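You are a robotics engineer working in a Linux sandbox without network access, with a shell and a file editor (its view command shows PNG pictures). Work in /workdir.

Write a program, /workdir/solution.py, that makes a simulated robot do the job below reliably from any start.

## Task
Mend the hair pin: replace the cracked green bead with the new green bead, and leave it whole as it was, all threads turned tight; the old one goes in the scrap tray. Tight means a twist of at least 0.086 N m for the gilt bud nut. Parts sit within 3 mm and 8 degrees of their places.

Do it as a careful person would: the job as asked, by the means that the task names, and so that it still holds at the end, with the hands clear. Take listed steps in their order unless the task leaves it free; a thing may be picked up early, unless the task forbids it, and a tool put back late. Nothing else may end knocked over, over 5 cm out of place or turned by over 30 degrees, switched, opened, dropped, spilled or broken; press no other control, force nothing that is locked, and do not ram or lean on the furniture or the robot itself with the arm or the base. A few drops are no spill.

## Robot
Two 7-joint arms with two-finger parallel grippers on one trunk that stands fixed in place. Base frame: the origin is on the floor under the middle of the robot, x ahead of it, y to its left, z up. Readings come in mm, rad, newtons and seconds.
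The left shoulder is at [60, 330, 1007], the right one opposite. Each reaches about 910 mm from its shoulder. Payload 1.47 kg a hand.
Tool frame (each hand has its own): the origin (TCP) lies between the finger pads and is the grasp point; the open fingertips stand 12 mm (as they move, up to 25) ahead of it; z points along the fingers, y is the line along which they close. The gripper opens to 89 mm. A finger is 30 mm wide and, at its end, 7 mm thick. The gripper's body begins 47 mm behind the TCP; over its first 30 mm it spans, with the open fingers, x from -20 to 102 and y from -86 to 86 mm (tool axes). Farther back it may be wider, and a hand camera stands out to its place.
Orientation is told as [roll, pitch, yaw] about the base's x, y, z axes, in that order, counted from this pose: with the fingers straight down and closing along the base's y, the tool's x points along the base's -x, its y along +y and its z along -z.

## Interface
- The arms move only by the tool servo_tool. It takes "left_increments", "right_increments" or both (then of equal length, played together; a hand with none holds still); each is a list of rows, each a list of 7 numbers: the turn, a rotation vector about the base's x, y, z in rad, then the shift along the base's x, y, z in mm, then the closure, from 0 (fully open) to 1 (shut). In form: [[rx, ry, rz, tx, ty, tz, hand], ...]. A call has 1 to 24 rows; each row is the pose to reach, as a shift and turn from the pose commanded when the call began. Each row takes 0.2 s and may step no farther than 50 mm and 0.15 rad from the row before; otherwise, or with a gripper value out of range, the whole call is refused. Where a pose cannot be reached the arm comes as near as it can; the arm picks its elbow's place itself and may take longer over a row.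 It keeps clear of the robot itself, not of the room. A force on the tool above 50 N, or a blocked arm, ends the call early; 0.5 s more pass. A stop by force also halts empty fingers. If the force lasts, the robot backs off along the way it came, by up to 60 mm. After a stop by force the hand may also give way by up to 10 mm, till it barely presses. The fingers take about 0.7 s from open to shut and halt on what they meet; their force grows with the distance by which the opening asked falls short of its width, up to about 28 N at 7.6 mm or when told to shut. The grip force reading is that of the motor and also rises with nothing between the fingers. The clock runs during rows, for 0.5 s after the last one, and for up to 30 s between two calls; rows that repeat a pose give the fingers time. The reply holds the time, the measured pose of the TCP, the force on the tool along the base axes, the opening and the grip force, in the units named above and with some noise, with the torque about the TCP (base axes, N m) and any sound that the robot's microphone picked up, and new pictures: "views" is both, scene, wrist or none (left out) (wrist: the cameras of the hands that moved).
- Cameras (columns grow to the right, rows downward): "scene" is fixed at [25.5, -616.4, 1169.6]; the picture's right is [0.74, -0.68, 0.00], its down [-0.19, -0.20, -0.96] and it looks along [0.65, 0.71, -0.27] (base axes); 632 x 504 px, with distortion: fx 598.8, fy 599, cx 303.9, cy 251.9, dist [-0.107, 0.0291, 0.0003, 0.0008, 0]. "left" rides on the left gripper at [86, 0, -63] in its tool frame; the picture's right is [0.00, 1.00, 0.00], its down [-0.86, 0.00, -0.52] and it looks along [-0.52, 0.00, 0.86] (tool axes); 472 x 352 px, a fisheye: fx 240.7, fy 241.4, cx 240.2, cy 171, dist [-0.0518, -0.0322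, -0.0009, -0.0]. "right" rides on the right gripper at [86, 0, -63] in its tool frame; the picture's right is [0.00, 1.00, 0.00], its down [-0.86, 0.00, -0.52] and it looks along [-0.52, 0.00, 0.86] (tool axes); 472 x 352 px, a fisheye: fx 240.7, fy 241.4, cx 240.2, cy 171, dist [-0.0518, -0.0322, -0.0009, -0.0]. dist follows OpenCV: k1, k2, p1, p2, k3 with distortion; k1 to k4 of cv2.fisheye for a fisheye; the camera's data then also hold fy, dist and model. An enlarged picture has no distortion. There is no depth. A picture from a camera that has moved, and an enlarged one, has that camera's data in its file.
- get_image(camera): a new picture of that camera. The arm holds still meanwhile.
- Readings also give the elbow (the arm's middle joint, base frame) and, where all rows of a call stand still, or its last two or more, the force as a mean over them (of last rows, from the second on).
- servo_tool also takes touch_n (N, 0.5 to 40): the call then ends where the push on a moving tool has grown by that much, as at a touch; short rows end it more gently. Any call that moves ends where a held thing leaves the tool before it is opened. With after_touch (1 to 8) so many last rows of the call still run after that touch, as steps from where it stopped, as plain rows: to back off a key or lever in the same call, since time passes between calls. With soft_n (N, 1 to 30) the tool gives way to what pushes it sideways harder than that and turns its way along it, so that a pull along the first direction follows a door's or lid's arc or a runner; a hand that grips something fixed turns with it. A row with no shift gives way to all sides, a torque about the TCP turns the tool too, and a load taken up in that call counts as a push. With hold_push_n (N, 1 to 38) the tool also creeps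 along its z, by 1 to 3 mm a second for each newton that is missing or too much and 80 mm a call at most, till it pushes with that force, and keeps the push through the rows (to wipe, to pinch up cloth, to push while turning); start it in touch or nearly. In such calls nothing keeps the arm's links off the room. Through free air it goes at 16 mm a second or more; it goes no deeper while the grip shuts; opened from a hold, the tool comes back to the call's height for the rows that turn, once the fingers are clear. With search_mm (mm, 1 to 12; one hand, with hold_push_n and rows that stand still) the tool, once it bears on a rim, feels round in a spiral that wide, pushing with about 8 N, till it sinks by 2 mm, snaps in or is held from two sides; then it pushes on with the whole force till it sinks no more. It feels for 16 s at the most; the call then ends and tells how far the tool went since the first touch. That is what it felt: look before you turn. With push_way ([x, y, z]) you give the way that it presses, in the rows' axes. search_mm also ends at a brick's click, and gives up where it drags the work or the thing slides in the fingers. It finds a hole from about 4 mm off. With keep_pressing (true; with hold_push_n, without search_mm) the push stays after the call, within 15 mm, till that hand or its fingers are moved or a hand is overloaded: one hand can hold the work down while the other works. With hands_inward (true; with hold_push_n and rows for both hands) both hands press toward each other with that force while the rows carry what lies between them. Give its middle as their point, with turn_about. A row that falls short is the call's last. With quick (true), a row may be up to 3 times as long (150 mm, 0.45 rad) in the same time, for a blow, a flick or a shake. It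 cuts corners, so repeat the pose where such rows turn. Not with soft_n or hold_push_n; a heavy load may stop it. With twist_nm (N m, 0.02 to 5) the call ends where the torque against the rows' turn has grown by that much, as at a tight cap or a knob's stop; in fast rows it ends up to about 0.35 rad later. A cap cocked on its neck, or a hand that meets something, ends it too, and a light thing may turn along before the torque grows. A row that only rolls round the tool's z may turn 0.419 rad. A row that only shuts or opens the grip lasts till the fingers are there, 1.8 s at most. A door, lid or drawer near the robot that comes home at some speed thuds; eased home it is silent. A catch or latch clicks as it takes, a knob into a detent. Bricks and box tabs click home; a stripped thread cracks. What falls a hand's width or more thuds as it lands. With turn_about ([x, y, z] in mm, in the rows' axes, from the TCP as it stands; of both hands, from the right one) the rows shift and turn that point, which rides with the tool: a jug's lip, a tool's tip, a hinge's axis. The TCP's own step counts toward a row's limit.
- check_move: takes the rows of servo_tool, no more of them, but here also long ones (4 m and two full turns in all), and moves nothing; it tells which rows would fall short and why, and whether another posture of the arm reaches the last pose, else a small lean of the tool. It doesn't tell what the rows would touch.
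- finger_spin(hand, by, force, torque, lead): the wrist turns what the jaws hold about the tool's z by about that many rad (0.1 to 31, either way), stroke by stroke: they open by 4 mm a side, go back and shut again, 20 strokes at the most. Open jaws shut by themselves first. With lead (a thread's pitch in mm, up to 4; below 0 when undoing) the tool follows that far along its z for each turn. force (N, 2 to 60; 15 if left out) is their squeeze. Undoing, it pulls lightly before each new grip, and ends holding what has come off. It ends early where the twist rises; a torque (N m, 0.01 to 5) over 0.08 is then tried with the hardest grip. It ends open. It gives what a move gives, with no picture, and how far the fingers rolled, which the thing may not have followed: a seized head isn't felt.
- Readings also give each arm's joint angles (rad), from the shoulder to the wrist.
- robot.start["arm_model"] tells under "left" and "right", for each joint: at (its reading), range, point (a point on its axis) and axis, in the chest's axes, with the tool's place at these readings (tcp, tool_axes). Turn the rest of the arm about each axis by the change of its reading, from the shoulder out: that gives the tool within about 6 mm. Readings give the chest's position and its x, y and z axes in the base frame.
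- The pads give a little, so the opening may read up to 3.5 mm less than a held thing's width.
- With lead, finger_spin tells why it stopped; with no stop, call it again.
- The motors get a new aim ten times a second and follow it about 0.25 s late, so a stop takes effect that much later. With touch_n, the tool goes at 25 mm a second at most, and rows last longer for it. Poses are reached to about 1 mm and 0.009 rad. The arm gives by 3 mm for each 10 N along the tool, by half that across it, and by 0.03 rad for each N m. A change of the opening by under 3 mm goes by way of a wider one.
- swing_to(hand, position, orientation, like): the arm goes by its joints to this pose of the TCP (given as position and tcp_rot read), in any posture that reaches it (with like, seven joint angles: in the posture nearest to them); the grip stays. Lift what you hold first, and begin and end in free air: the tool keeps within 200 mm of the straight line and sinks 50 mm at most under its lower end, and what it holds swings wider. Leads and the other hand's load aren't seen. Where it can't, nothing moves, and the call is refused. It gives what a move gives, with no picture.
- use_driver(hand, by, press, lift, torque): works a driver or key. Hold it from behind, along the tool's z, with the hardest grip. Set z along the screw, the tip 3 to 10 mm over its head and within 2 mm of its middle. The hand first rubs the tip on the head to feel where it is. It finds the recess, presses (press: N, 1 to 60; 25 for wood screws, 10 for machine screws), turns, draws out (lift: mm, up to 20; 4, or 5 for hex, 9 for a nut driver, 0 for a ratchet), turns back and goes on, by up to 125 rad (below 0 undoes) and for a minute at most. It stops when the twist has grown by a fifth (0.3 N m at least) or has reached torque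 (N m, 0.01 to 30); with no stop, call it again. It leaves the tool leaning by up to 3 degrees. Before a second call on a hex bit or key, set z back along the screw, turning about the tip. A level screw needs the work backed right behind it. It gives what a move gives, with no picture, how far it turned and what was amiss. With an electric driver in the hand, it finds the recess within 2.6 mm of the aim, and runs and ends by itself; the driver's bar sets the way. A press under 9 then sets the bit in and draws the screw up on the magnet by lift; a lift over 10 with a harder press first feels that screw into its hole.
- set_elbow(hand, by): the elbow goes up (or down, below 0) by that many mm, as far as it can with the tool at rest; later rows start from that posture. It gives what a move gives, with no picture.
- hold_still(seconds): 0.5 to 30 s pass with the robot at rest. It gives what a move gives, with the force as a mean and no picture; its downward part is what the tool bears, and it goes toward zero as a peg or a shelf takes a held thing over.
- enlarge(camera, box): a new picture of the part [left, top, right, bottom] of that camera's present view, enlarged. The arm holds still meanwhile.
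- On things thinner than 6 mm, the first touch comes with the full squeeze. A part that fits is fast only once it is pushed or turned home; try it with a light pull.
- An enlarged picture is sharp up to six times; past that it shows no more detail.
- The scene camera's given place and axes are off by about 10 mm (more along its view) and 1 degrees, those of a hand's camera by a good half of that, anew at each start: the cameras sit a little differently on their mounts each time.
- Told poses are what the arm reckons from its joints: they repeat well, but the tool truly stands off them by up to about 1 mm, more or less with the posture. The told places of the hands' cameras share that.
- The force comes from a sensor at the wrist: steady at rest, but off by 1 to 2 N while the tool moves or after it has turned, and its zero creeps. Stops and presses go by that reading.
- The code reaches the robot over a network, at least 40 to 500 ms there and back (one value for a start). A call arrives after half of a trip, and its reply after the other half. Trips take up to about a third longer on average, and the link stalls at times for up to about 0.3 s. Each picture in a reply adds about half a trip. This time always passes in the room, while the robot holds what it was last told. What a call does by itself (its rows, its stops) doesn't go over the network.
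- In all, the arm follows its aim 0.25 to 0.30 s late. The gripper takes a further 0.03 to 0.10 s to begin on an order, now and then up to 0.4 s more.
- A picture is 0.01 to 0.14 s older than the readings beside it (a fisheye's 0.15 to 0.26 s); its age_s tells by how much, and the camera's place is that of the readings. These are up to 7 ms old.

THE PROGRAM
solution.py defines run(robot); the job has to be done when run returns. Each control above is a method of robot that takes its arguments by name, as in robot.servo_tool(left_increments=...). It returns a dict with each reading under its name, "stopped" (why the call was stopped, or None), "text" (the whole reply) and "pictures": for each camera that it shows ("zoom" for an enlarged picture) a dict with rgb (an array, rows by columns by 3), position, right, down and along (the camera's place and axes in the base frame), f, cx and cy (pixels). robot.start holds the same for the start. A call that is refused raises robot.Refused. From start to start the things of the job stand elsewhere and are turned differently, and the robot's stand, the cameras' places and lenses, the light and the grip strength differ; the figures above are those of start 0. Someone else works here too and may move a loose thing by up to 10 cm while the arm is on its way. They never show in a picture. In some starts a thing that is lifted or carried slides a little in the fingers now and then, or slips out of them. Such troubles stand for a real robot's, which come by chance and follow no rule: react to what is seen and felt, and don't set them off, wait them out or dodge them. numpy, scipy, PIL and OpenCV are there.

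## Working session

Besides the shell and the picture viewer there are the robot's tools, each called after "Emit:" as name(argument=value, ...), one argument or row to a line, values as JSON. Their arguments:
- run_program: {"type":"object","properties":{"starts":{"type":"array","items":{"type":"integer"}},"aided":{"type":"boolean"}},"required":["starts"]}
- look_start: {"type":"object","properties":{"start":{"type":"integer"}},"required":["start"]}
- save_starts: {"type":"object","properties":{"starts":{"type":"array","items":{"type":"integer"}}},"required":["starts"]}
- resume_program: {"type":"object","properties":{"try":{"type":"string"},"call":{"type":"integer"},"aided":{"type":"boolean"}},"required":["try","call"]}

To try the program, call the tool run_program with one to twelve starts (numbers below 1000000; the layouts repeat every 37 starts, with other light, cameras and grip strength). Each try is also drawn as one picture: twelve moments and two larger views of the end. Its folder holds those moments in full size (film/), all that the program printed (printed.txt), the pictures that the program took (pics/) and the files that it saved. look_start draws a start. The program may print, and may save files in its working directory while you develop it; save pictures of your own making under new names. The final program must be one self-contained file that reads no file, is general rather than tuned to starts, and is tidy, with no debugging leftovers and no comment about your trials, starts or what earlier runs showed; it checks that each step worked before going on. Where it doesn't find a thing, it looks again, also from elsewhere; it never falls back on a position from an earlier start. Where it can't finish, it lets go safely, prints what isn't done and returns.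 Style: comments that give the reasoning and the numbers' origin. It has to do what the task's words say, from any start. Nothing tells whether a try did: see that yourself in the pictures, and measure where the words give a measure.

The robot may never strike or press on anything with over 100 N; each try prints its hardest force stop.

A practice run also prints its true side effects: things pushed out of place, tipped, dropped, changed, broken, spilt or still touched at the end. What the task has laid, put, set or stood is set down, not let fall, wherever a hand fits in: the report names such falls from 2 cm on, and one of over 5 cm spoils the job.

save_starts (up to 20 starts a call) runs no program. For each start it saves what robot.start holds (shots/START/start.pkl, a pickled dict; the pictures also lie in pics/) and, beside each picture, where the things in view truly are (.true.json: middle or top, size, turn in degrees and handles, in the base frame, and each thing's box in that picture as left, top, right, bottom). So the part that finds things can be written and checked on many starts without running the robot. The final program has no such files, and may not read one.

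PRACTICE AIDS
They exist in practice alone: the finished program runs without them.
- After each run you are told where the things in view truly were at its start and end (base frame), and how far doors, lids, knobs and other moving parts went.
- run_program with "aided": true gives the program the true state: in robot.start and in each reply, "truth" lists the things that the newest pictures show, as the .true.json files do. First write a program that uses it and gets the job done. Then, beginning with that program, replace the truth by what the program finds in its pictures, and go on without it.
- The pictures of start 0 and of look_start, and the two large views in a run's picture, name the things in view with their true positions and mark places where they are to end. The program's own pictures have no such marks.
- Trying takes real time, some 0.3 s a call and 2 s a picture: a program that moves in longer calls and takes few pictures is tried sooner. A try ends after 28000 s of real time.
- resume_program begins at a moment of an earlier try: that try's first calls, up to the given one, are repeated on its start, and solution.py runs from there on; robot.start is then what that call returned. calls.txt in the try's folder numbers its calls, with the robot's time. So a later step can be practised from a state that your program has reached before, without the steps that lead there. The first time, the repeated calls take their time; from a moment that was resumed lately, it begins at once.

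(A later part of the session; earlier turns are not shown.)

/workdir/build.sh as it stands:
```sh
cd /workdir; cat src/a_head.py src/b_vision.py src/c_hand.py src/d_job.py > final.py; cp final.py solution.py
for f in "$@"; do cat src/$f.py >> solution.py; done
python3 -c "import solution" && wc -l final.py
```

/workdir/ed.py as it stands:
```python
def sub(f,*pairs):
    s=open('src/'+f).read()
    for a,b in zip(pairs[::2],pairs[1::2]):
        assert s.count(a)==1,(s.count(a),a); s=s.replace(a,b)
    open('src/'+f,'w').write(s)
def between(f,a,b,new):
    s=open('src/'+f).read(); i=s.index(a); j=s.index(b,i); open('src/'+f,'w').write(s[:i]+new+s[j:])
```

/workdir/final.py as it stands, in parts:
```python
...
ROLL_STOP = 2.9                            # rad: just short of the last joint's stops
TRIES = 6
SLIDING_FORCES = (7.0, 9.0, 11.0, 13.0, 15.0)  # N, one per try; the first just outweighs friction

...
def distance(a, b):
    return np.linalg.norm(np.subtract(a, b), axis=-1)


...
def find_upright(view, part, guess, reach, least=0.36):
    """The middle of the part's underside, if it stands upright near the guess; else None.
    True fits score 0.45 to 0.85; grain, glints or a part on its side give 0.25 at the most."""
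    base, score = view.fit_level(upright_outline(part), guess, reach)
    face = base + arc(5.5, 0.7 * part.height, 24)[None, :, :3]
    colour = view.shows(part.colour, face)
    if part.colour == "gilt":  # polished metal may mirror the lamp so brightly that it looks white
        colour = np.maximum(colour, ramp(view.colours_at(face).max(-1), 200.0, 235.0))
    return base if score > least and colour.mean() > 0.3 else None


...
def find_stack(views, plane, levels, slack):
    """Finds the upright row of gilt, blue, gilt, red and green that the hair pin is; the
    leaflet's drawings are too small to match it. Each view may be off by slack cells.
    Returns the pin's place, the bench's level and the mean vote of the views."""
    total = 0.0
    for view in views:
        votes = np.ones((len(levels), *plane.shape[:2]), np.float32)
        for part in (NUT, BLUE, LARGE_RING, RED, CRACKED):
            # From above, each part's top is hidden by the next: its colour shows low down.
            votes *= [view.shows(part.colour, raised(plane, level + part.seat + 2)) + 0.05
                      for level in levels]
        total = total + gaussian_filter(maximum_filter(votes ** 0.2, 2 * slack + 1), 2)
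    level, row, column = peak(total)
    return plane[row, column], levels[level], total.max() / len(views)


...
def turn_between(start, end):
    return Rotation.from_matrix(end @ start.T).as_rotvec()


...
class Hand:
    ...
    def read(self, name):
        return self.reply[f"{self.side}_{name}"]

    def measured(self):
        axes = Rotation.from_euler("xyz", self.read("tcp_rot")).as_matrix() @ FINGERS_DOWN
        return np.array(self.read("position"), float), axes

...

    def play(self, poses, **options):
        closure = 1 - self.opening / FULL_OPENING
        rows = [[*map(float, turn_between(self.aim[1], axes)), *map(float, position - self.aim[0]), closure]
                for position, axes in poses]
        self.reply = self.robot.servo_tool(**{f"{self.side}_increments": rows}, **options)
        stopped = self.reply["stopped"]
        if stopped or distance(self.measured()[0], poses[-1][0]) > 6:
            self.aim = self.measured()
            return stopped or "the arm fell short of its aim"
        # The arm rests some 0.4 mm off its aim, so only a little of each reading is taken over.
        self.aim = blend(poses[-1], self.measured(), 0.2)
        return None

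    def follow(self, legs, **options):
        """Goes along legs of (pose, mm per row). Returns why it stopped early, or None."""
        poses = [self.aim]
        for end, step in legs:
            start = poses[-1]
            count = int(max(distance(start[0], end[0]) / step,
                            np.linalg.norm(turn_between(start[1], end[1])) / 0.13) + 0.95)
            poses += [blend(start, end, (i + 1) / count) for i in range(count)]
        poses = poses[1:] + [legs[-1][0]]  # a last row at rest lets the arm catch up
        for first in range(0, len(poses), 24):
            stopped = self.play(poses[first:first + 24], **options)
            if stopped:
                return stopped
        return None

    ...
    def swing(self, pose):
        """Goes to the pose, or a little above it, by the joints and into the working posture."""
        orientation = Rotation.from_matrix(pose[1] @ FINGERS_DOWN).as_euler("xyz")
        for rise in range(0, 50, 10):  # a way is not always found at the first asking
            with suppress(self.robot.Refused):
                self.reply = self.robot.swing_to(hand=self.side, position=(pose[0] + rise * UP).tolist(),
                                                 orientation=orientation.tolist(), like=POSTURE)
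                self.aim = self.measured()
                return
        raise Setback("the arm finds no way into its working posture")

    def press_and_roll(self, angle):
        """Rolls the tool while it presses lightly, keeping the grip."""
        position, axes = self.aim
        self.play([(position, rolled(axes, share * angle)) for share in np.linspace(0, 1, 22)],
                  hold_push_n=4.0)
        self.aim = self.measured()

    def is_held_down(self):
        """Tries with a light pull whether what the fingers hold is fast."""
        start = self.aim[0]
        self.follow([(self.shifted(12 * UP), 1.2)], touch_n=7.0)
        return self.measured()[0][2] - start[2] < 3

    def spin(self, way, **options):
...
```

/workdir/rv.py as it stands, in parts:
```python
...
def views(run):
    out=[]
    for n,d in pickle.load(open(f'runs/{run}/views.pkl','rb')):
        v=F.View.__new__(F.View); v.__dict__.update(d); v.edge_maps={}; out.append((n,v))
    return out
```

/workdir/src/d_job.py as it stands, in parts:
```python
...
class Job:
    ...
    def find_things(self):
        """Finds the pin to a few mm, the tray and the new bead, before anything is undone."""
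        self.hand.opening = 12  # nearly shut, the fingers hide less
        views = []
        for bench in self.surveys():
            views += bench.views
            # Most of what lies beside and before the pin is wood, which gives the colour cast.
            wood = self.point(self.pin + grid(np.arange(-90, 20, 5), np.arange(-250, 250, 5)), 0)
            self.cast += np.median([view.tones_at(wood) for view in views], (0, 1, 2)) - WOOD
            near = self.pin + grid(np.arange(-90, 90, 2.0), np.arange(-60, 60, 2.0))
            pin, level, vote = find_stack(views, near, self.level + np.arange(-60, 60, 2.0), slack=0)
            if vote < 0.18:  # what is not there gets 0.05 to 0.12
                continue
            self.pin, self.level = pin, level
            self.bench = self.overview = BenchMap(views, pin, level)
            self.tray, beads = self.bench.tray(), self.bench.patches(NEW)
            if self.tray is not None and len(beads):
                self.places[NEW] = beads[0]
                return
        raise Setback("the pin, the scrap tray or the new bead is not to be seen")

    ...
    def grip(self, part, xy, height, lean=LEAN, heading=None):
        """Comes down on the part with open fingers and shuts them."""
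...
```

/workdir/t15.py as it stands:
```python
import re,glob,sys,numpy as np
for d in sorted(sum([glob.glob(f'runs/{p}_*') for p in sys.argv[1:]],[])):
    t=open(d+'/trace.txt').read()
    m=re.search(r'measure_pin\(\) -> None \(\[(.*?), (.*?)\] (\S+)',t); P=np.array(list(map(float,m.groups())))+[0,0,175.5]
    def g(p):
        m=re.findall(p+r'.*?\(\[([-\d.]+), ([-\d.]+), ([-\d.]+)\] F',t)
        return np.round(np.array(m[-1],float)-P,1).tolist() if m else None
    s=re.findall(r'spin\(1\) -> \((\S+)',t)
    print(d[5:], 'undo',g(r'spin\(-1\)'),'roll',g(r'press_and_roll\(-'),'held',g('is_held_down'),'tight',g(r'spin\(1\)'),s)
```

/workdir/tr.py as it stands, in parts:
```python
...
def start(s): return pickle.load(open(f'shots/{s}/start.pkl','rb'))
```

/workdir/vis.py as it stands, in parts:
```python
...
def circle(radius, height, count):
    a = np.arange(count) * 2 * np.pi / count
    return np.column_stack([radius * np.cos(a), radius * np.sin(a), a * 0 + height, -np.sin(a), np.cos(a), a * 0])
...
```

```bash
cd /workdir; python3 t15.py 039; for s in 96 60 100; do echo $s; grep "call spin\|press_and\|held_down" runs/039_start$s/trace.txt | cut -c1-120; done; grep -h "lower" runs/039_start96/trace.txt | grep stopped | cut -c1-110 | tail -22
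```

```text
039_start100 undo [0.2, -0.1, 11.4] roll [-0.0, -0.6, 1.8] held [0.2, 0.5, 1.5] tight [-0.4, -0.6, -5.4] ['35.31']
039_start60 undo [-0.5, -0.6, 11.8] roll [-0.1, 0.1, 2.1] held [-0.2, 0.0, 1.5] tight [-0.2, 0.2, -4.4] ['36.13']
039_start96 undo [-1.3, -1.4, 14.7] roll [-1.0, -1.6, 2.1] held [-1.6, -1.9, 0.4] tight [-0.7, -1.9, -5.9] ['35.19']
039_start99 undo [0.6, 0.1, 10.7] roll [0.3, 0.7, 2.8] held [-0.2, -0.6, 2.1] tight [-0.1, -0.3, -4.0] ['35.69']
96
23 call spin [674.2, 18.0, 897.7] -10.996 None
25 call spin [674.3, 18.1, 899.9] -10.996 None
27 call spin [674.0, 18.1, 901.4] -10.996 None
29 call spin [673.7, 18.4, 906.9] -7.156 it has come off its thread and is still held
279 760s press_and_roll(-1.20) -> None ([674.0, 18.1, 894.3] F [0.0, 0.2, 3.2] 21.60 )
280 765s press_and_roll(3.00) -> None ([673.4, 17.8, 892.5] F [1.5, -0.3, 2.7] 21.60 )
281 767s is_held_down() -> True ([673.4, 17.8, 892.6] F [0.9, -0.2, 0.2] 21.60 stopped in row 7 (left hand): the force o
282 call spin [674.8, 18.3, 887.0] 10.996 None
284 call spin [674.2, 18.4, 885.7] 10.996 None
286 call spin [675.4, 17.4, 884.2] 10.996 None
288 call spin [674.3, 17.8, 886.3] 2.199 the twist at the wrist rose to the torque asked for
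60
23 call spin [674.7, -79.9, 899.1] -10.996 None
25 call spin [674.9, -79.5, 900.5] -10.996 None
27 call spin [674.3, -79.6, 901.8] -10.996 None
29 call spin [674.4, -80.3, 908.1] -4.887 it has come off its thread and is still held
260 749s press_and_roll(-1.20) -> None ([674.8, -79.6, 898.4] F [-1.0, -0.1, 4.0] 22.00 )
261 754s press_and_roll(3.00) -> None ([674.7, -79.7, 897.8] F [-2.9, 0.7, 3.2] 22.00 )
262 757s is_held_down() -> True ([674.7, -79.7, 897.8] F [-1.2, 1.1, -0.7] 22.00 stopped in row 7 (right hand): the forc
263 call spin [674.4, -79.5, 895.5] 10.996 None
265 call spin [674.7, -79.0, 894.6] 10.996 None
267 call spin [674.7, -79.7, 893.2] 10.996 None
269 call spin [674.7, -79.5, 891.9] 3.142 the twist at the wrist rose to the torque asked for
100
23 call spin [674.9, 119.9, 896.9] -10.996 None
25 call spin [674.8, 119.8, 898.9] -10.996 None
27 call spin [675.1, 119.7, 900.1] -10.996 None
29 call spin [675.0, 119.8, 906.8] -7.156 it has come off its thread and is still held
250 750s press_and_roll(-1.20) -> None ([674.8, 119.3, 897.2] F [-0.4, 0.8, 2.4] 21.50 )
251 755s press_and_roll(3.00) -> None ([674.9, 120.4, 896.9] F [2.2, 1.1, 3.6] 21.50 )
252 757s is_held_down() -> True ([675.0, 120.4, 896.9] F [1.3, -0.6, 1.1] 21.50 stopped in row 7 (left hand): the force 
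253 call spin [674.7, 120.0, 896.7] 10.996 None
255 call spin [675.0, 120.3, 894.4] 10.996 None
257 call spin [675.2, 119.8, 892.9] 10.996 None
259 call spin [674.4, 119.3, 890.0] 2.321 the twist at the wrist rose to the torque asked for
13 25s lower(([652.12, 123.46, 731.88] <a>)) -> 12.72 ([652.2, 123.4, 744.6] F [0.1, 0.0, 0.6] 22.10 stopped i
34 242s lower(([620.17, 257.66, 740.23] <a>)) -> 6.67 ([620.4, 257.6, 746.9] F [0.1, -0.2, 0.2] 22.10 stopped 
48 268s lower(([635.38, -81.94, 742.81] <a>)) -> 2.19 ([635.9, -82.1, 745.0] F [0.0, 0.0, 0.6] 16.10 stopped i
59 289s lower(([603.55, -129.35, 746.61] <a>)) -> 2.19 ([603.3, -129.3, 748.8] F [0.1, 0.0, 0.6] 14.00 stopped
70 312s lower(([603.95, -192.51, 742.81] <a>)) -> 2.99 ([603.9, -192.6, 745.8] F [0.2, -0.3, 0.7] 16.80 stoppe
82 338s lower(([667.64, 288.54, 746.61] <a>)) -> 3.79 ([667.8, 287.9, 750.4] F [0.0, -0.2, 0.5] 14.00 stopped 
94 366s lower(([611.94, -256.1, 743.11] <a>)) -> 2.19 ([612.2, -255.9, 745.3] F [0.1, -0.3, 0.6] 20.50 stopped
107 396s lower(([603.71, 320.14, 742.81] <a>)) -> 3.69 ([604.1, 320.0, 746.5] F [0.1, 0.1, 0.3] 17.90 stopped 
121 428s lower(([679.56, -177.4, 749.61] <a>)) -> 3.19 ([679.7, -177.3, 752.8] F [0.3, -0.5, 0.5] 25.50 stoppe
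152 488s lower(([602.91, 320.66, 745.81] <a>)) -> 0.79 ([602.5, 320.5, 746.6] F [-0.1, -0.1, 0.6] 27.60 stoppe
278 755s lower(([673.99, 17.68, 893.23] <a>)) -> 4.27 ([673.5, 17.8, 897.5] F [0.2, -0.2, -0.1] 21.60 stopped 
```

```bash
cd /workdir; python3 - <<'EOF'
from ed import *
sub('b_vision.py','''    True fits score 0.45 to 0.85; grain, glints or a part on its side give 0.25 at the most."""''',
'''    Over a third of the outline must show, as one straight edge can match a quarter of a circle."""''',
'''    Returns the pin's place, the bench's level and the mean vote of the views."""''',
'''    Returns the pin's place, the bench's level and the mean vote of the views: two of the five
    colours give a vote of 0.17, three give 0.31."""''')
sub('d_job.py','''            if vote < 0.18:  # what is not there gets 0.05 to 0.12
''','''            if vote < 0.18:  # no more than two of the five colours
''',
'''        """Finds the pin to a few mm, the tray and the new bead, before anything is undone."""''',
'''        """Finds the pin to a few mm, the tray and the new bead, before anything is undone."""''')
sub('c_hand.py','''        # The arm rests some 0.4 mm off its aim, so only a little of each reading is taken over.''',
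'''        # Poses are reached only to about 1 mm, so just a little of each reading is taken over.''',
'''            count = int(max(distance(start[0], end[0]) / step,
                            np.linalg.norm(turn_between(start[1], end[1])) / 0.13) + 0.95)
''','''            turn = np.linalg.norm(turn_between(start[1], end[1]))  # a row may turn by 0.15 rad
            count = int(max(distance(start[0], end[0]) / step, turn / 0.13) + 0.95)
''',
'''        for first in range(0, len(poses), 24):
            stopped = self.play(poses[first:first + 24], **options)''',
'''        for first in range(0, len(poses), ROWS_PER_CALL):
            stopped = self.play(poses[first:first + ROWS_PER_CALL], **options)''',
'''        for rise in range(0, 50, 10):  # a way is not always found at the first asking
''','''        for rise in range(0, 50, 10):  # a refused swing moves nothing, so another may be asked for
''',
'''        """Rolls the tool while it presses lightly, keeping the grip."""''','''        """Rolls the tool slowly, over some 4 s, while it presses lightly and keeps the grip."""''',
'''        return self.measured()[0][2] - start[2] < 3
''','''        return self.measured()[0][2] - start[2] < 3  # the arm itself gives by 2 mm under 7 N
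''',
'''    def play(self, poses, **options):
''','''    def play(self, poses, **options):
        """Goes through the poses in one call. Returns why it stopped early, or None."""
''')
sub('a_head.py','''TRIES = 6
''','''ROWS_PER_CALL = 24
TRIES = 6
''')
EOF
sh build.sh; python3 -m pyflakes final.py 2>&1 | head; python3 - <<'EOF'
import ast,re
s=open('/workdir/final.py').read(); t=ast.parse(s)
names=set()
for n in ast.walk(t):
    if isinstance(n,(ast.FunctionDef,ast.ClassDef)): names.add(n.name)
    if isinstance(n,ast.Name) and isinstance(n.ctx,ast.Store): names.add(n.id)
    if isinstance(n,ast.Attribute) and isinstance(n.ctx,ast.Store): names.add(n.attr)
    if isinstance(n,ast.alias): names.add(n.asname or n.name)
print('once:',[k for k in names if len(re.findall(r'\b'+k+r'\b',s))<2])
for f in ast.walk(t):
    if isinstance(f,ast.FunctionDef):
        loads={n.id for n in ast.walk(f) if isinstance(n,ast.Name) and isinstance(n.ctx,ast.Load)}
        st={n.id for n in ast.walk(f) if isinstance(n,ast.Name) and isinstance(n.ctx,ast.Store)}|{a.arg for a in f.args.args}
        u=st-loads-{'_','self'}
        if u: print(f.name,u)
print('longest',max(map(len,s.split('\n'))))
EOF
grep -n "#\|\"\"\"" final.py | grep -i "start\b\|trial\|run\b\|runs\|seen\|test\|tried\|measured" | cut -c1-160
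```

```text
1236 final.py
python3.13: No module named pyflakes
once: ['run']
longest 115
27:    span: float    # greatest diameter
31:# Sizes as measured in the hand camera's pictures and between the fingers. The lift lets the
66:FLATTEST_LEAN = np.radians(66)             # the gripper's body still clears the bench
187:        """How much of a colour is seen at each point of a two-way table of points."""
261:    """An upright part's edges as seen from above, counted from the middle of its underside."""
271:    """A fallen part's edges as seen from above, counted from the middle of its grip, when its
433:    """The pose, a pair of position and axes, that lies a share of the way from start to end."""
459:        self.aim = self.measured()  # rows count from the commanded pose, which no reply tells
502:            turn = np.linalg.norm(turn_between(start[1], end[1]))  # a row may turn by 0.15 rad
555:        return self.measured()[0][2] - start[2] < 3  # the arm itself gives by 2 mm under 7 N
642:        self.turns = {part: [] for part in KNOBS}  # as seen on the pin, from first to last
645:        self.overview = None     # the bench as last seen from over the pin
740:                    # flattest, which brings the gripper's body near the bench, is a last resort.
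853:        """Takes the pin's axis from the nut, seen from two heights. If the nut seems to move
996:            # The pin was measured with the hand leaning; turning has centred the upright hand on it.
```

```bash
cd /workdir; python3 - <<'EOF'
from ed import *
sub('b_vision.py','''    Over a third of the outline must show, as one straight edge can match a quarter of a circle."""''',
'''    The least score lies between that of a part in plain view, 0.45 or more, and that of grain,
    glints or a part on its side, 0.25 at the most."""''')
EOF
sh build.sh z_dev
```

```text
1237 final.py
```

Emit:
run_program(
  starts=[101,102,103,104,105,106,107,108,109,110,111,112],
)

```text
start 101: the program ran to its end; ended at 881 s after 276 calls; force stops 0; side effects: none; picture: runs/040_start101/film.png
truly, at the start (base frame, mm): gilt foot cup middle [675.0, -80.0, 773.0], turned -90.0 degrees; new green bead middle [613.0, 68.0, 730.0], turned -122.0 degrees; fluted gilt bead middle [675.0, -80.0, 803.0], turned -90.0 degrees; red bead middle [675.0, -80.0, 816.0], turned -90.0 degrees; large petal ring middle [675.0, -80.0, 829.0], turned -90.0 degrees; white bead middle [675.0, -80.0, 841.0], turned -90.0 degrees; small petal ring middle [675.0, -80.0, 852.0], turned -90.0 degrees; blue bead middle [675.0, -80.0, 864.0], turned -90.0 degrees; gilt bud nut middle [675.0, -80.0, 882.0], turned -90.0 degrees; cracked green bead middle [675.0, -80.0, 788.0], turned -90.0 degrees; pin scrap top [593.0, -84.0, 724.0], turned -122.0 degrees; scrap tray middle [593.0, -84.0, 730.0], turned -122.0 degrees
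truly, at the end (base frame, mm): gilt foot cup middle [675.0, -81.0, 773.0], turned -90.0 degrees; new green bead middle [675.0, -80.0, 788.0], turned -136.0 degrees; fluted gilt bead middle [675.0, -80.0, 803.0], turned -88.0 degrees; red bead middle [675.0, -81.0, 816.0], turned -89.0 degrees; large petal ring middle [675.0, -80.0, 829.0], turned -89.0 degrees; white bead middle [675.0, -80.0, 841.0], turned -87.0 degrees; small petal ring middle [675.0, -81.0, 852.0], turned -85.0 degrees; blue bead middle [675.0, -81.0, 864.0], turned -88.0 degrees; gilt bud nut middle [675.0, -80.0, 882.0], turned 21.0 degrees; cracked green bead middle [593.0, -85.0, 734.0], turned -89.0 degrees; pin scrap top [593.0, -84.0, 724.0], turned -122.0 degrees; scrap tray middle [593.0, -84.0, 730.0], turned -122.0 degrees; hair pin leaflet middle [814.0, -56.0, 853.0], turned -90.0 degrees; steel wire spool middle [815.0, -375.0, 738.0], turned -90.0 degrees; brass wire spool middle [895.0, -365.0, 738.0], turned -90.0 degrees
The hair pin is mended, and the cracked bead is in the scrap tray.

start 102: the program ran to its end; ended at 887 s after 271 calls; force stops 0; side effects: none; picture: runs/040_start102/film.png
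truly, at the start (base frame, mm): gilt foot cup middle [675.0, 120.0, 773.0], turned -90.0 degrees; new green bead middle [622.0, 225.0, 730.0], turned 154.0 degrees; fluted gilt bead middle [675.0, 120.0, 803.0], turned -90.0 degrees; red bead middle [675.0, 120.0, 816.0], turned -90.0 degrees; large petal ring middle [675.0, 120.0, 829.0], turned -90.0 degrees; white bead middle [675.0, 120.0, 841.0], turned -90.0 degrees; small petal ring middle [675.0, 120.0, 852.0], turned -90.0 degrees; blue bead middle [675.0, 120.0, 864.0], turned -90.0 degrees; gilt bud nut middle [675.0, 120.0, 882.0], turned -90.0 degrees; cracked green bead middle [675.0, 120.0, 788.0], turned -90.0 degrees; pin scrap top [646.0, 25.0, 724.0], turned 164.0 degrees
truly, at the end (base frame, mm): gilt foot cup middle [675.0, 120.0, 773.0], turned -91.0 degrees; new green bead middle [675.0, 120.0, 788.0], turned 146.0 degrees; fluted gilt bead middle [676.0, 120.0, 803.0], turned -91.0 degrees; red bead middle [675.0, 120.0, 816.0], turned -90.0 degrees; large petal ring middle [675.0, 120.0, 829.0], turned -90.0 degrees; white bead middle [675.0, 120.0, 841.0], turned -90.0 degrees; small petal ring middle [675.0, 120.0, 852.0], turned -94.0 degrees; blue bead middle [675.0, 120.0, 864.0], turned -94.0 degrees; gilt bud nut middle [675.0, 120.0, 882.0], turned -167.0 degrees; cracked green bead middle [647.0, 26.0, 734.0], turned -99.0 degrees; pin scrap top [646.0, 25.0, 724.0], turned 164.0 degrees; vice screw bar middle [350.0, -525.0, 866.0], turned to 0.0 degrees (shut 0.0, open 200.0); hair pin leaflet middle [833.0, 118.0, 853.0], turned -90.0 degrees; scrap tray middle [646.0, 25.0, 730.0], turned 164.0 degrees; iron wire spool middle [815.0, 410.0, 738.0], turned -90.0 degrees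; vice jaw middle [350.0, -600.0, 890.0], slid to 0.0 (shut 0.0, open 80.0)
truly, parts that move: vice screw bar turns from 0 (shut) to 200 (open) degrees: 0 at the start, 0 to 0 on the way, 0 at the end; vice jaw slides from 0 (shut) to 80 (open) mm: 0 at the start, 0 to 0 on the way, 0 at the end
The hair pin is mended, and the cracked bead is in the scrap tray.

start 103: the program ran to its end; ended at 876 s after 268 calls; force stops 0; side effects: none; picture: runs/040_start103/film.png
truly, at the start (base frame, mm): gilt foot cup middle [675.0, 20.0, 773.0], turned -90.0 degrees; new green bead middle [593.0, 134.0, 730.0], turned 116.0 degrees; fluted gilt bead middle [675.0, 20.0, 803.0], turned -90.0 degrees; red bead middle [675.0, 20.0, 816.0], turned -90.0 degrees; large petal ring middle [675.0, 20.0, 829.0], turned -90.0 degrees; white bead middle [675.0, 20.0, 841.0], turned -90.0 degrees; small petal ring middle [675.0, 20.0, 852.0], turned -90.0 degrees; blue bead middle [675.0, 20.0, 864.0], turned -90.0 degrees; gilt bud nut middle [675.0, 20.0, 882.0], turned -90.0 degrees; cracked green bead middle [675.0, 20.0, 788.0], turned -90.0 degrees; pin scrap top [591.0, -11.0, 724.0], turned -87.0 degrees
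truly, at the end (base frame, mm): gilt foot cup middle [675.0, 20.0, 773.0], turned -90.0 degrees; new green bead middle [675.0, 20.0, 788.0], turned 109.0 degrees; fluted gilt bead middle [675.0, 19.0, 803.0], turned -89.0 degrees; red bead middle [675.0, 19.0, 816.0], turned -90.0 degrees; large petal ring middle [675.0, 20.0, 829.0], turned -90.0 degrees; white bead middle [675.0, 20.0, 841.0], turned -89.0 degrees; small petal ring middle [675.0, 20.0, 852.0], turned -89.0 degrees; blue bead middle [675.0, 19.0, 864.0], turned -89.0 degrees; gilt bud nut middle [675.0, 20.0, 882.0], turned -153.0 degrees; cracked green bead middle [591.0, -10.0, 734.0], turned -95.0 degrees; pin scrap top [591.0, -11.0, 724.0], turned -87.0 degrees; scrap tray middle [591.0, -11.0, 730.0], turned -87.0 degrees; hair pin leaflet middle [826.0, -1.0, 853.0], turned -91.0 degrees; iron wire spool middle [815.0, 310.0, 738.0], turned -90.0 degrees; steel casting flask middle [705.0, 485.0, 795.0], turned -90.0 degrees; copper wire spool middle [810.0, 395.0, 738.0], turned -90.0 degrees
truly, parts that move: vice screw bar turns from 0 (shut) to 200 (open) degrees: 0 at the start, 0 to 0 on the way, 0 at the end
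The hair pin is mended, and the cracked bead is in the scrap tray.

start 104: the program ran to its end; ended at 985 s after 284 calls; force stops 0; side effects: none; picture: runs/040_start104/film.png
truly, at the start (base frame, mm): gilt foot cup middle [675.0, 20.0, 773.0], turned -90.0 degrees; new green bead middle [576.0, 80.0, 730.0], turned -23.0 degrees; fluted gilt bead middle [675.0, 20.0, 803.0], turned -90.0 degrees; red bead middle [675.0, 20.0, 816.0], turned -90.0 degrees; large petal ring middle [675.0, 20.0, 829.0], turned -90.0 degrees; white bead middle [675.0, 20.0, 841.0], turned -90.0 degrees; small petal ring middle [675.0, 20.0, 852.0], turned -90.0 degrees; blue bead middle [675.0, 20.0, 864.0], turned -90.0 degrees; gilt bud nut middle [675.0, 20.0, 882.0], turned -90.0 degrees; cracked green bead middle [675.0, 20.0, 788.0], turned -90.0 degrees; pin scrap top [690.0, -180.0, 724.0], turned -90.0 degrees; vice screw bar middle [350.0, -625.0, 866.0], turned to 0.0 degrees (shut 0.0, open 200.0)
truly, at the end (base frame, mm): gilt foot cup middle [675.0, 19.0, 773.0], turned -90.0 degrees; new green bead middle [675.0, 19.0, 788.0], turned -24.0 degrees; fluted gilt bead middle [675.0, 19.0, 803.0], turned -89.0 degrees; red bead middle [675.0, 19.0, 816.0], turned -89.0 degrees; large petal ring middle [675.0, 19.0, 829.0], turned -88.0 degrees; white bead middle [675.0, 19.0, 841.0], turned -89.0 degrees; small petal ring middle [675.0, 19.0, 852.0], turned -88.0 degrees; blue bead middle [675.0, 19.0, 864.0], turned -89.0 degrees; gilt bud nut middle [675.0, 20.0, 882.0], turned -151.0 degrees; cracked green bead middle [690.0, -179.0, 734.0], turned -102.0 degrees; pin scrap top [690.0, -180.0, 724.0], turned -90.0 degrees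; hair pin leaflet middle [845.0, 35.0, 853.0], turned -91.0 degrees; iron wire spool middle [815.0, 310.0, 738.0], turned -90.0 degrees; steel casting flask middle [705.0, 485.0, 795.0], turned -90.0 degrees; copper wire spool middle [810.0, 395.0, 738.0], turned -90.0 degrees; vice screw bar middle [350.0, -625.0, 866.0], turned to 0.0 degrees (shut 0.0, open 200.0)
truly, parts that move: vice screw bar turns from 0 (shut) to 200 (open) degrees: 0 at the start, 0 to 0 on the way, 0 at the end
The hair pin is mended, and the cracked bead is in the scrap tray.

start 105: the program ran to its end; ended at 1002 s after 292 calls; force stops 0; side effects: none; picture: runs/040_start105/film.png
truly, at the start (base frame, mm): gilt foot cup middle [675.0, 20.0, 773.0], turned -90.0 degrees; new green bead middle [696.0, -61.0, 730.0], turned -4.0 degrees; fluted gilt bead middle [675.0, 20.0, 803.0], turned -90.0 degrees; red bead middle [675.0, 20.0, 816.0], turned -90.0 degrees; large petal ring middle [675.0, 20.0, 829.0], turned -90.0 degrees; white bead middle [675.0, 20.0, 841.0], turned -90.0 degrees; small petal ring middle [675.0, 20.0, 852.0], turned -90.0 degrees; blue bead middle [675.0, 20.0, 864.0], turned -90.0 degrees; gilt bud nut middle [675.0, 20.0, 882.0], turned -90.0 degrees; cracked green bead middle [675.0, 20.0, 788.0], turned -90.0 degrees; pin scrap top [690.0, -180.0, 724.0], turned -90.0 degrees; scrap tray middle [690.0, -180.0, 730.0], turned -90.0 degrees
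truly, at the end (base frame, mm): gilt foot cup middle [675.0, 20.0, 773.0], turned -90.0 degrees; new green bead middle [675.0, 20.0, 788.0], turned -39.0 degrees; fluted gilt bead middle [675.0, 20.0, 803.0], turned -90.0 degrees; red bead middle [675.0, 20.0, 816.0], turned -88.0 degrees; large petal ring middle [675.0, 20.0, 829.0], turned -89.0 degrees; white bead middle [675.0, 20.0, 841.0], turned -89.0 degrees; small petal ring middle [675.0, 20.0, 852.0], turned -89.0 degrees; blue bead middle [675.0, 20.0, 864.0], turned -87.0 degrees; gilt bud nut middle [675.0, 20.0, 882.0], turned -144.0 degrees; cracked green bead middle [692.0, -181.0, 734.0], turned -102.0 degrees; pin scrap top [690.0, -180.0, 724.0], turned -90.0 degrees; hair pin leaflet middle [846.0, 20.0, 853.0], turned -90.0 degrees; iron wire spool middle [815.0, 310.0, 738.0], turned -90.0 degrees; steel casting flask middle [705.0, 485.0, 795.0], turned -90.0 degrees; copper wire spool middle [810.0, 395.0, 738.0], turned -90.0 degrees; vice screw bar middle [350.0, -625.0, 866.0], turned to 0.0 degrees (shut 0.0, open 200.0)
truly, parts that move: vice screw bar turns from 0 (shut) to 200 (open) degrees: 0 at the start, 0 to 0 on the way, 0 at the end
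Trying again, as the gilt bud nut is not in the fingers.
The hair pin is mended, and the cracked bead is in the scrap tray.

start 106: the program ran to its end; ended at 896 s after 276 calls; force stops 0; side effects: none; picture: runs/040_start106/film.png
truly, at the start (base frame, mm): gilt foot cup middle [675.0, 20.0, 773.0], turned -90.0 degrees; new green bead middle [658.0, 350.0, 730.0], turned -15.0 degrees; fluted gilt bead middle [675.0, 20.0, 803.0], turned -90.0 degrees; red bead middle [675.0, 20.0, 816.0], turned -90.0 degrees; large petal ring middle [675.0, 20.0, 829.0], turned -90.0 degrees; white bead middle [675.0, 20.0, 841.0], turned -90.0 degrees; small petal ring middle [675.0, 20.0, 852.0], turned -90.0 degrees; blue bead middle [675.0, 20.0, 864.0], turned -90.0 degrees; gilt bud nut middle [675.0, 20.0, 882.0], turned -90.0 degrees; cracked green bead middle [675.0, 20.0, 788.0], turned -90.0 degrees; pin scrap top [690.0, -180.0, 724.0], turned -90.0 degrees
truly, at the end (base frame, mm): gilt foot cup middle [675.0, 20.0, 773.0], turned -90.0 degrees; new green bead middle [675.0, 20.0, 788.0], turned -74.0 degrees; fluted gilt bead middle [675.0, 20.0, 803.0], turned -89.0 degrees; red bead middle [675.0, 20.0, 816.0], turned -91.0 degrees; large petal ring middle [675.0, 20.0, 829.0], turned -89.0 degrees; white bead middle [675.0, 20.0, 841.0], turned -90.0 degrees; small petal ring middle [675.0, 20.0, 852.0], turned -88.0 degrees; blue bead middle [675.0, 20.0, 864.0], turned -89.0 degrees; gilt bud nut middle [675.0, 20.0, 882.0], turned -153.0 degrees; cracked green bead middle [690.0, -179.0, 734.0], turned -103.0 degrees; pin scrap top [690.0, -180.0, 724.0], turned -90.0 degrees; hair pin leaflet middle [846.0,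 20.0, 853.0], turned -90.0 degrees; iron wire spool middle [815.0, 310.0, 738.0], turned -90.0 degrees; steel casting flask middle [705.0, 485.0, 795.0], turned -90.0 degrees; copper wire spool middle [810.0, 395.0, 738.0], turned -90.0 degrees; vice screw bar middle [350.0, -625.0, 866.0], turned to 0.0 degrees (shut 0.0, open 200.0)
truly, parts that move: vice screw bar turns from 0 (shut) to 200 (open) degrees: 0 at the start, 0 to 0 on the way, 0 at the end
The hair pin is mended, and the cracked bead is in the scrap tray.

start 107: the program ran to its end; ended at 899 s after 269 calls; force stops 0; side effects: none; picture: runs/040_start107/film.png
truly, at the start (base frame, mm): gilt foot cup middle [675.0, 20.0, 773.0], turned -90.0 degrees; new green bead middle [617.0, 15.0, 730.0], turned -139.0 degrees; fluted gilt bead middle [675.0, 20.0, 803.0], turned -90.0 degrees; red bead middle [675.0, 20.0, 816.0], turned -90.0 degrees; large petal ring middle [675.0, 20.0, 829.0], turned -90.0 degrees; white bead middle [675.0, 20.0, 841.0], turned -90.0 degrees; small petal ring middle [675.0, 20.0, 852.0], turned -90.0 degrees; blue bead middle [675.0, 20.0, 864.0], turned -90.0 degrees; gilt bud nut middle [675.0, 20.0, 882.0], turned -90.0 degrees; cracked green bead middle [675.0, 20.0, 788.0], turned -90.0 degrees; pin scrap top [690.0, -180.0, 724.0], turned -90.0 degrees
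truly, at the end (base frame, mm): gilt foot cup middle [675.0, 20.0, 773.0], turned -90.0 degrees; new green bead middle [675.0, 20.0, 788.0], turned -146.0 degrees; fluted gilt bead middle [675.0, 20.0, 803.0], turned -88.0 degrees; red bead middle [675.0, 19.0, 816.0], turned -90.0 degrees; large petal ring middle [675.0, 19.0, 829.0], turned -89.0 degrees; white bead middle [675.0, 20.0, 841.0], turned -89.0 degrees; small petal ring middle [675.0, 19.0, 852.0], turned -89.0 degrees; blue bead middle [675.0, 20.0, 864.0], turned -89.0 degrees; gilt bud nut middle [675.0, 20.0, 882.0], turned -154.0 degrees; cracked green bead middle [689.0, -181.0, 734.0], turned -102.0 degrees; pin scrap top [690.0, -180.0, 724.0], turned -90.0 degrees; hair pin leaflet middle [846.0, 20.0, 853.0], turned -90.0 degrees; iron wire spool middle [815.0, 310.0, 738.0], turned -90.0 degrees; steel casting flask middle [705.0, 485.0, 795.0], turned -90.0 degrees; copper wire spool middle [810.0, 395.0, 738.0], turned -90.0 degrees; vice screw bar middle [350.0, -625.0, 866.0], turned to 0.0 degrees (shut 0.0, open 200.0)
truly, parts that move: vice screw bar turns from 0 (shut) to 200 (open) degrees: 0 at the start, 0 to 0 on the way, 0 at the end
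The hair pin is mended, and the cracked bead is in the scrap tray.

start 108: the program ran to its end; ended at 942 s after 283 calls; force stops 0; side effects: none; picture: runs/040_start108/film.png
truly, at the start (base frame, mm): gilt foot cup middle [675.0, -30.0, 773.0], turned -90.0 degrees; new green bead middle [599.0, 237.0, 730.0], turned 167.0 degrees; fluted gilt bead middle [675.0, -30.0, 803.0], turned -90.0 degrees; red bead middle [675.0, -30.0, 816.0], turned -90.0 degrees; large petal ring middle [675.0, -30.0, 829.0], turned -90.0 degrees; white bead middle [675.0, -30.0, 841.0], turned -90.0 degrees; small petal ring middle [675.0, -30.0, 852.0], turned -90.0 degrees; blue bead middle [675.0, -30.0, 864.0], turned -90.0 degrees; gilt bud nut middle [675.0, -30.0, 882.0], turned -90.0 degrees; cracked green bead middle [675.0, -30.0, 788.0], turned -90.0 degrees; pin scrap top [600.0, 30.0, 724.0], turned 172.0 degrees
truly, at the end (base frame, mm): gilt foot cup middle [675.0, -30.0, 773.0], turned -90.0 degrees; new green bead middle [675.0, -30.0, 788.0], turned 146.0 degrees; fluted gilt bead middle [675.0, -30.0, 803.0], turned -91.0 degrees; red bead middle [675.0, -30.0, 816.0], turned -91.0 degrees; large petal ring middle [675.0, -30.0, 829.0], turned -91.0 degrees; white bead middle [675.0, -30.0, 841.0], turned -93.0 degrees; small petal ring middle [675.0, -30.0, 852.0], turned -91.0 degrees; blue bead middle [675.0, -30.0, 864.0], turned -91.0 degrees; gilt bud nut middle [675.0, -30.0, 882.0], turned -168.0 degrees; cracked green bead middle [599.0, 32.0, 734.0], turned -82.0 degrees; pin scrap top [600.0, 30.0, 724.0], turned 172.0 degrees; scrap tray middle [600.0, 30.0, 730.0], turned 172.0 degrees; hair pin leaflet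 middle [815.0, -11.0, 853.0], turned -90.0 degrees; steel wire spool middle [815.0, -325.0, 738.0], turned -90.0 degrees; brass wire spool middle [895.0, -315.0, 738.0], turned -90.0 degrees
The hair pin is mended, and the cracked bead is in the scrap tray.

start 109: the program ran to its end; ended at 939 s after 275 calls; force stops 0; side effects: none; picture: runs/040_start109/film.png
truly, at the start (base frame, mm): gilt foot cup middle [675.0, 70.0, 773.0], turned -90.0 degrees; new green bead middle [578.0, 352.0, 730.0], turned 1.0 degrees; fluted gilt bead middle [675.0, 70.0, 803.0], turned -90.0 degrees; red bead middle [675.0, 70.0, 816.0], turned -90.0 degrees; large petal ring middle [675.0, 70.0, 829.0], turned -90.0 degrees; white bead middle [675.0, 70.0, 841.0], turned -90.0 degrees; small petal ring middle [675.0, 70.0, 852.0], turned -90.0 degrees; blue bead middle [675.0, 70.0, 864.0], turned -90.0 degrees; gilt bud nut middle [675.0, 70.0, 882.0], turned -90.0 degrees; cracked green bead middle [675.0, 70.0, 788.0], turned -90.0 degrees; pin scrap top [690.0, -130.0, 724.0], turned -90.0 degrees
truly, at the end (base frame, mm): gilt foot cup middle [675.0, 70.0, 773.0], turned -90.0 degrees; new green bead middle [675.0, 69.0, 788.0], turned -24.0 degrees; fluted gilt bead middle [675.0, 70.0, 803.0], turned -90.0 degrees; red bead middle [675.0, 69.0, 816.0], turned -90.0 degrees; large petal ring middle [675.0, 69.0, 829.0], turned -90.0 degrees; white bead middle [675.0, 69.0, 841.0], turned -89.0 degrees; small petal ring middle [675.0, 69.0, 852.0], turned -89.0 degrees; blue bead middle [675.0, 69.0, 864.0], turned -89.0 degrees; gilt bud nut middle [675.0, 70.0, 882.0], turned -159.0 degrees; cracked green bead middle [689.0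, -131.0, 734.0], turned -103.0 degrees; pin scrap top [690.0, -130.0, 724.0], turned -90.0 degrees; hair pin leaflet middle [845.0, 79.0, 853.0], turned -89.0 degrees; iron wire spool middle [815.0, 360.0, 738.0], turned -90.0 degrees; vice screw bar middle [350.0, -575.0, 866.0], turned to 0.0 degrees (shut 0.0, open 200.0); steel casting flask middle [705.0, 535.0, 795.0], turned -90.0 degrees; copper wire spool middle [810.0, 445.0, 738.0], turned -90.0 degrees
truly, parts that move: vice screw bar turns from 0 (shut) to 200 (open) degrees: 0 at the start, 0 to 0 on the way, 0 at the end; vice jaw slides from 0 (shut) to 80 (open) mm: 0 at the start, 0 to 0 on the way, 0 at the end
The hair pin is mended, and the cracked bead is in the scrap tray.

start 110: the program ran to its end; ended at 881 s after 272 calls; force stops 0; side effects: none; picture: runs/040_start110/film.png
truly, at the start (base frame, mm): gilt foot cup middle [675.0, 20.0, 773.0], turned -90.0 degrees; new green bead middle [692.0, 99.0, 730.0], turned 115.0 degrees; fluted gilt bead middle [675.0, 20.0, 803.0], turned -90.0 degrees; red bead middle [675.0, 20.0, 816.0], turned -90.0 degrees; large petal ring middle [675.0, 20.0, 829.0], turned -90.0 degrees; white bead middle [675.0, 20.0, 841.0], turned -90.0 degrees; small petal ring middle [675.0, 20.0, 852.0], turned -90.0 degrees; blue bead middle [675.0, 20.0, 864.0], turned -90.0 degrees; gilt bud nut middle [675.0, 20.0, 882.0], turned -90.0 degrees; cracked green bead middle [675.0, 20.0, 788.0], turned -90.0 degrees; pin scrap top [690.0, -180.0, 724.0], turned -90.0 degrees
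truly, at the end (base frame, mm): gilt foot cup middle [675.0, 20.0, 773.0], turned -90.0 degrees; new green bead middle [675.0, 20.0, 788.0], turned 118.0 degrees; fluted gilt bead middle [675.0, 20.0, 803.0], turned -90.0 degrees; red bead middle [675.0, 20.0, 816.0], turned -89.0 degrees; large petal ring middle [675.0, 20.0, 829.0], turned -88.0 degrees; white bead middle [675.0, 20.0, 841.0], turned -89.0 degrees; small petal ring middle [675.0, 20.0, 852.0], turned -88.0 degrees; blue bead middle [675.0, 20.0, 864.0], turned -87.0 degrees; gilt bud nut middle [675.0, 20.0, 882.0], turned -154.0 degrees; cracked green bead middle [690.0, -179.0, 734.0], turned -102.0 degrees; pin scrap top [690.0, -180.0, 724.0], turned -90.0 degrees; hair pin leaflet middle [846.0, 20.0, 853.0], turned -90.0 degrees; iron wire spool middle [815.0, 310.0, 738.0], turned -90.0 degrees; steel casting flask middle [705.0, 485.0, 795.0], turned -90.0 degrees; copper wire spool middle [810.0, 395.0, 738.0], turned -90.0 degrees; vice screw bar middle [350.0, -625.0, 866.0], turned to 0.0 degrees (shut 0.0, open 200.0)
truly, parts that move: vice screw bar turns from 0 (shut) to 200 (open) degrees: 0 at the start, 0 to 0 on the way, 0 at the end
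The hair pin is mended, and the cracked bead is in the scrap tray.

start 111: the program ran to its end; ended at 928 s after 284 calls; force stops 0; side effects: none; picture: runs/040_start111/film.png
truly, at the start (base frame, mm): gilt foot cup middle [675.0, -30.0, 773.0], turned -90.0 degrees; new green bead middle [716.0, -90.0, 730.0], turned -180.0 degrees; fluted gilt bead middle [675.0, -30.0, 803.0], turned -90.0 degrees; red bead middle [675.0, -30.0, 816.0], turned -90.0 degrees; large petal ring middle [675.0, -30.0, 829.0], turned -90.0 degrees; white bead middle [675.0, -30.0, 841.0], turned -90.0 degrees; small petal ring middle [675.0, -30.0, 852.0], turned -90.0 degrees; blue bead middle [675.0, -30.0, 864.0], turned -90.0 degrees; gilt bud nut middle [675.0, -30.0, 882.0], turned -90.0 degrees; cracked green bead middle [675.0, -30.0, 788.0], turned -90.0 degrees; pin scrap top [690.0, -230.0, 724.0], turned -90.0 degrees
truly, at the end (base frame, mm): gilt foot cup middle [675.0, -31.0, 773.0], turned -90.0 degrees; new green bead middle [675.0, -31.0, 788.0], turned 147.0 degrees; fluted gilt bead middle [675.0, -30.0, 803.0], turned -91.0 degrees; red bead middle [675.0, -31.0, 816.0], turned -91.0 degrees; large petal ring middle [675.0, -30.0, 829.0], turned -91.0 degrees; white bead middle [675.0, -30.0, 841.0], turned -91.0 degrees; small petal ring middle [675.0, -30.0, 852.0], turned -91.0 degrees; blue bead middle [675.0, -31.0, 864.0], turned -90.0 degrees; gilt bud nut middle [675.0, -30.0, 882.0], turned -159.0 degrees; cracked green bead middle [689.0, -233.0, 734.0], turned -107.0 degrees; pin scrap top [690.0, -230.0, 724.0], turned -90.0 degrees; scrap tray middle [690.0, -230.0, 730.0], turned -90.0 degrees; hair pin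 leaflet middle [846.0, -30.0, 853.0], turned -90.0 degrees; steel wire spool middle [815.0, -325.0, 738.0], turned -90.0 degrees; brass wire spool middle [895.0, -315.0, 738.0], turned -90.0 degrees
truly, parts that move: vice screw bar turns from 0 (shut) to 200 (open) degrees: 0 at the start, 0 to 0 on the way, 0 at the end
The hair pin is mended, and the cracked bead is in the scrap tray.

start 112: the program ran to its end; ended at 955 s after 297 calls; force stops 0; side effects: none; picture: runs/040_start112/film.png
truly, at the start (base frame, mm): gilt foot cup middle [675.0, 120.0, 773.0], turned -90.0 degrees; new green bead middle [618.0, 386.0, 730.0], turned 157.0 degrees; fluted gilt bead middle [675.0, 120.0, 803.0], turned -90.0 degrees; red bead middle [675.0, 120.0, 816.0], turned -90.0 degrees; large petal ring middle [675.0, 120.0, 829.0], turned -90.0 degrees; white bead middle [675.0, 120.0, 841.0], turned -90.0 degrees; small petal ring middle [675.0, 120.0, 852.0], turned -90.0 degrees; blue bead middle [675.0, 120.0, 864.0], turned -90.0 degrees; gilt bud nut middle [675.0, 120.0, 882.0], turned -90.0 degrees; cracked green bead middle [675.0, 120.0, 788.0], turned -90.0 degrees; pin scrap top [579.0, 109.0, 724.0], turned 95.0 degrees; scrap tray middle [579.0, 109.0, 730.0], turned 95.0 degrees
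truly, at the end (base frame, mm): gilt foot cup middle [675.0, 119.0, 773.0], turned -90.0 degrees; new green bead middle [675.0, 119.0, 788.0], turned 133.0 degrees; fluted gilt bead middle [675.0, 119.0, 803.0], turned -90.0 degrees; red bead middle [675.0, 119.0, 816.0], turned -92.0 degrees; large petal ring middle [675.0, 119.0, 829.0], turned -91.0 degrees; white bead middle [675.0, 119.0, 841.0], turned -93.0 degrees; small petal ring middle [675.0, 119.0, 852.0], turned -90.0 degrees; blue bead middle [675.0, 119.0, 864.0], turned -91.0 degrees; gilt bud nut middle [675.0, 120.0, 882.0], turned -173.0 degrees; cracked green bead middle [580.0, 109.0, 734.0], turned -95.0 degrees; pin scrap top [579.0, 109.0, 724.0], turned 95.0 degrees; scrap tray middle [579.0, 109.0, 730.0], turned 95.0 degrees; hair pin leaflet middle [822.0, 107.0, 853.0], turned -92.0 degrees; vice screw bar middle [350.0, -525.0, 866.0], turned to 0.0 degrees (shut 0.0, open 200.0); iron wire spool middle [815.0, 410.0, 738.0], turned -90.0 degrees; vice jaw middle [350.0, -600.0, 890.0], slid to 0.0 (shut 0.0, open 80.0)
truly, parts that move: vice screw bar turns from 0 (shut) to 200 (open) degrees: 0 at the start, 0 to 0 on the way, 0 at the end; vice jaw slides from 0 (shut) to 80 (open) mm: 0 at the start, 0 to 0 on the way, 0 at the end
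Trying again, as the gilt bud nut is not in the fingers.
The hair pin is mended, and the cracked bead is in the scrap tray.
```

```bash
cd /workdir; for s in 105 112; do echo $s; grep -v "fit_level\|set_fingers\|approach" runs/040_start$s/trace.txt | grep "nut\|spin\|!!\|held_down\|press_and" | cut -c1-125; done
```

```text
105
19 33s seen_on_pin(gilt bud nut) -> True 
23 call spin [674.4, 19.2, 897.4] -10.996 None
25 call spin [674.4, 19.2, 899.4] -10.996 None
27 call spin [674.6, 18.6, 900.6] -10.996 None
29 call spin [674.4, 18.8, 907.1] -7.156 it has come off its thread and is still held
29 235s spin(-1) -> (40.14 it has come off its thread and is still held) ([674.4, 18.8, 907.1] F [0.0, 0.8, -0.5] 21.60 it ha
31 241s take(gilt bud nut) -> None 
31 241s free_spot(gilt bud nut 0.00) -> [627.75, 178.65] 
35 252s bring(gilt bud nut .) -> None (0.25 0.62 0.01 1.72 0.00 0.80 0.38)
246 740s locate(gilt bud nut) -> ([628.76, 178.5] None) 
251 756s take(gilt bud nut) RAISED the gilt bud nut is not in the fingers
255 769s find_lying(gilt bud nut [629.12, 178.74, 720.3]) -> None 
265 789s locate(gilt bud nut) -> ([628.83, 111.78] None) 
269 805s take(gilt bud nut) -> None 
272 819s press_and_roll(-1.20) -> None ([674.5, 19.1, 897.7] F [-0.7, 0.7, 3.4] 22.00 )
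273 825s press_and_roll(3.00) -> None ([674.5, 19.3, 897.5] F [-0.1, 0.1, 3.5] 22.00 )
274 827s is_held_down() -> True ([674.5, 19.3, 897.6] F [-0.3, 0.3, -1.5] 22.00 stopped in row 7 (left hand): the force on th
275 call spin [674.2, 19.4, 897.0] 10.996 None
277 call spin [674.2, 19.4, 894.7] 10.996 None
279 call spin [674.2, 19.2, 894.2] 10.996 None
281 call spin [674.6, 19.5, 892.7] 2.217 the twist at the wrist rose to the torque asked for
281 981s spin(1) -> (35.20 the twist at the wrist rose to the torque asked for) ([674.6, 19.5, 892.7] F [0.0, -0.5, -0.5] 33.
289 996s seen_on_pin(gilt bud nut) -> True 
289 996s bring(gilt bud nut .) -> None (-0.29 0.61 0.97 1.84 -1.71 0.68 1.64)
112
19 32s seen_on_pin(gilt bud nut) -> True 
23 call spin [675.1, 119.6, 896.1] -10.996 None
25 call spin [674.8, 119.7, 899.0] -10.996 None
27 call spin [674.9, 119.8, 901.0] -10.996 None
29 call spin [674.7, 120.5, 906.4] -7.156 it has come off its thread and is still held
29 231s spin(-1) -> (40.14 it has come off its thread and is still held) ([674.7, 120.5, 906.4] F [-0.7, -0.3, 0.5] 21.80 it 
31 236s take(gilt bud nut) -> None 
31 236s free_spot(gilt bud nut 0.00) -> [628.5, 278.76] 
35 247s bring(gilt bud nut .) -> None (0.12 0.57 -0.03 1.81 0.02 0.76 0.37)
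250 700s locate(gilt bud nut) -> ([628.52, 279.9] None) 
255 716s take(gilt bud nut) RAISED the gilt bud nut is not in the fingers
259 728s find_lying(gilt bud nut [628.67, 281.11, 719.72]) -> None 
269 748s locate(gilt bud nut) -> ([578.12, 322.21] None) 
273 763s take(gilt bud nut) -> None 
277 779s press_and_roll(-1.20) -> None ([675.0, 119.9, 897.0] F [-0.9, 0.1, 2.8] 21.80 )
278 784s press_and_roll(3.00) -> None ([674.8, 119.5, 896.6] F [0.3, -1.7, 3.8] 21.80 )
279 786s is_held_down() -> True ([674.8, 119.5, 896.6] F [1.1, -0.5, 0.7] 21.80 stopped in row 7 (left hand): the force on th
280 call spin [674.7, 119.6, 896.3] 10.996 None
282 call spin [674.7, 119.6, 892.9] 10.996 None
284 call spin [674.6, 119.7, 891.3] 10.996 None
286 call spin [674.7, 119.6, 890.9] 2.321 the twist at the wrist rose to the torque asked for
286 936s spin(1) -> (35.31 the twist at the wrist rose to the torque asked for) ([674.7, 119.6, 890.9] F [0.2, 0.4, 0.3] 32.6
294 951s seen_on_pin(gilt bud nut) -> True 
294 951s bring(gilt bud nut .) -> None (-0.57 0.52 1.07 2.00 -1.75 0.67 1.72)
```

```bash
cd /workdir; sh build.sh; cmp final.py solution.py && echo same; grep -n "open(\|pickle\|truth\|_trace\|import " solution.py; grep -n "print(" solution.py; tail -c 200 solution.py | od -c | tail -3
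```

```text
1237 final.py
same
11:from contextlib import suppress
12:from dataclasses import dataclass
14:import cv2
15:import numpy as np
16:from scipy.ndimage import gaussian_filter, maximum_filter
17:from scipy.spatial.transform import Rotation
1189:                print(f"Trying again, as {setback}.")
1230:        print("The hair pin is mended, and the cracked bead is in the scrap tray.")
1232:        print(f"Stopped, as {trouble}.")
1233:        print("Not done: " + "; ".join(words for words, *_ in steps) + ".")
1237:        print(f"The hand could not withdraw, as {trouble}.")
0000260   t   h   d   r   a   w   ,       a   s       {   t   r   o   u
0000300   b   l   e   }   .   "   )  \n
0000310
```

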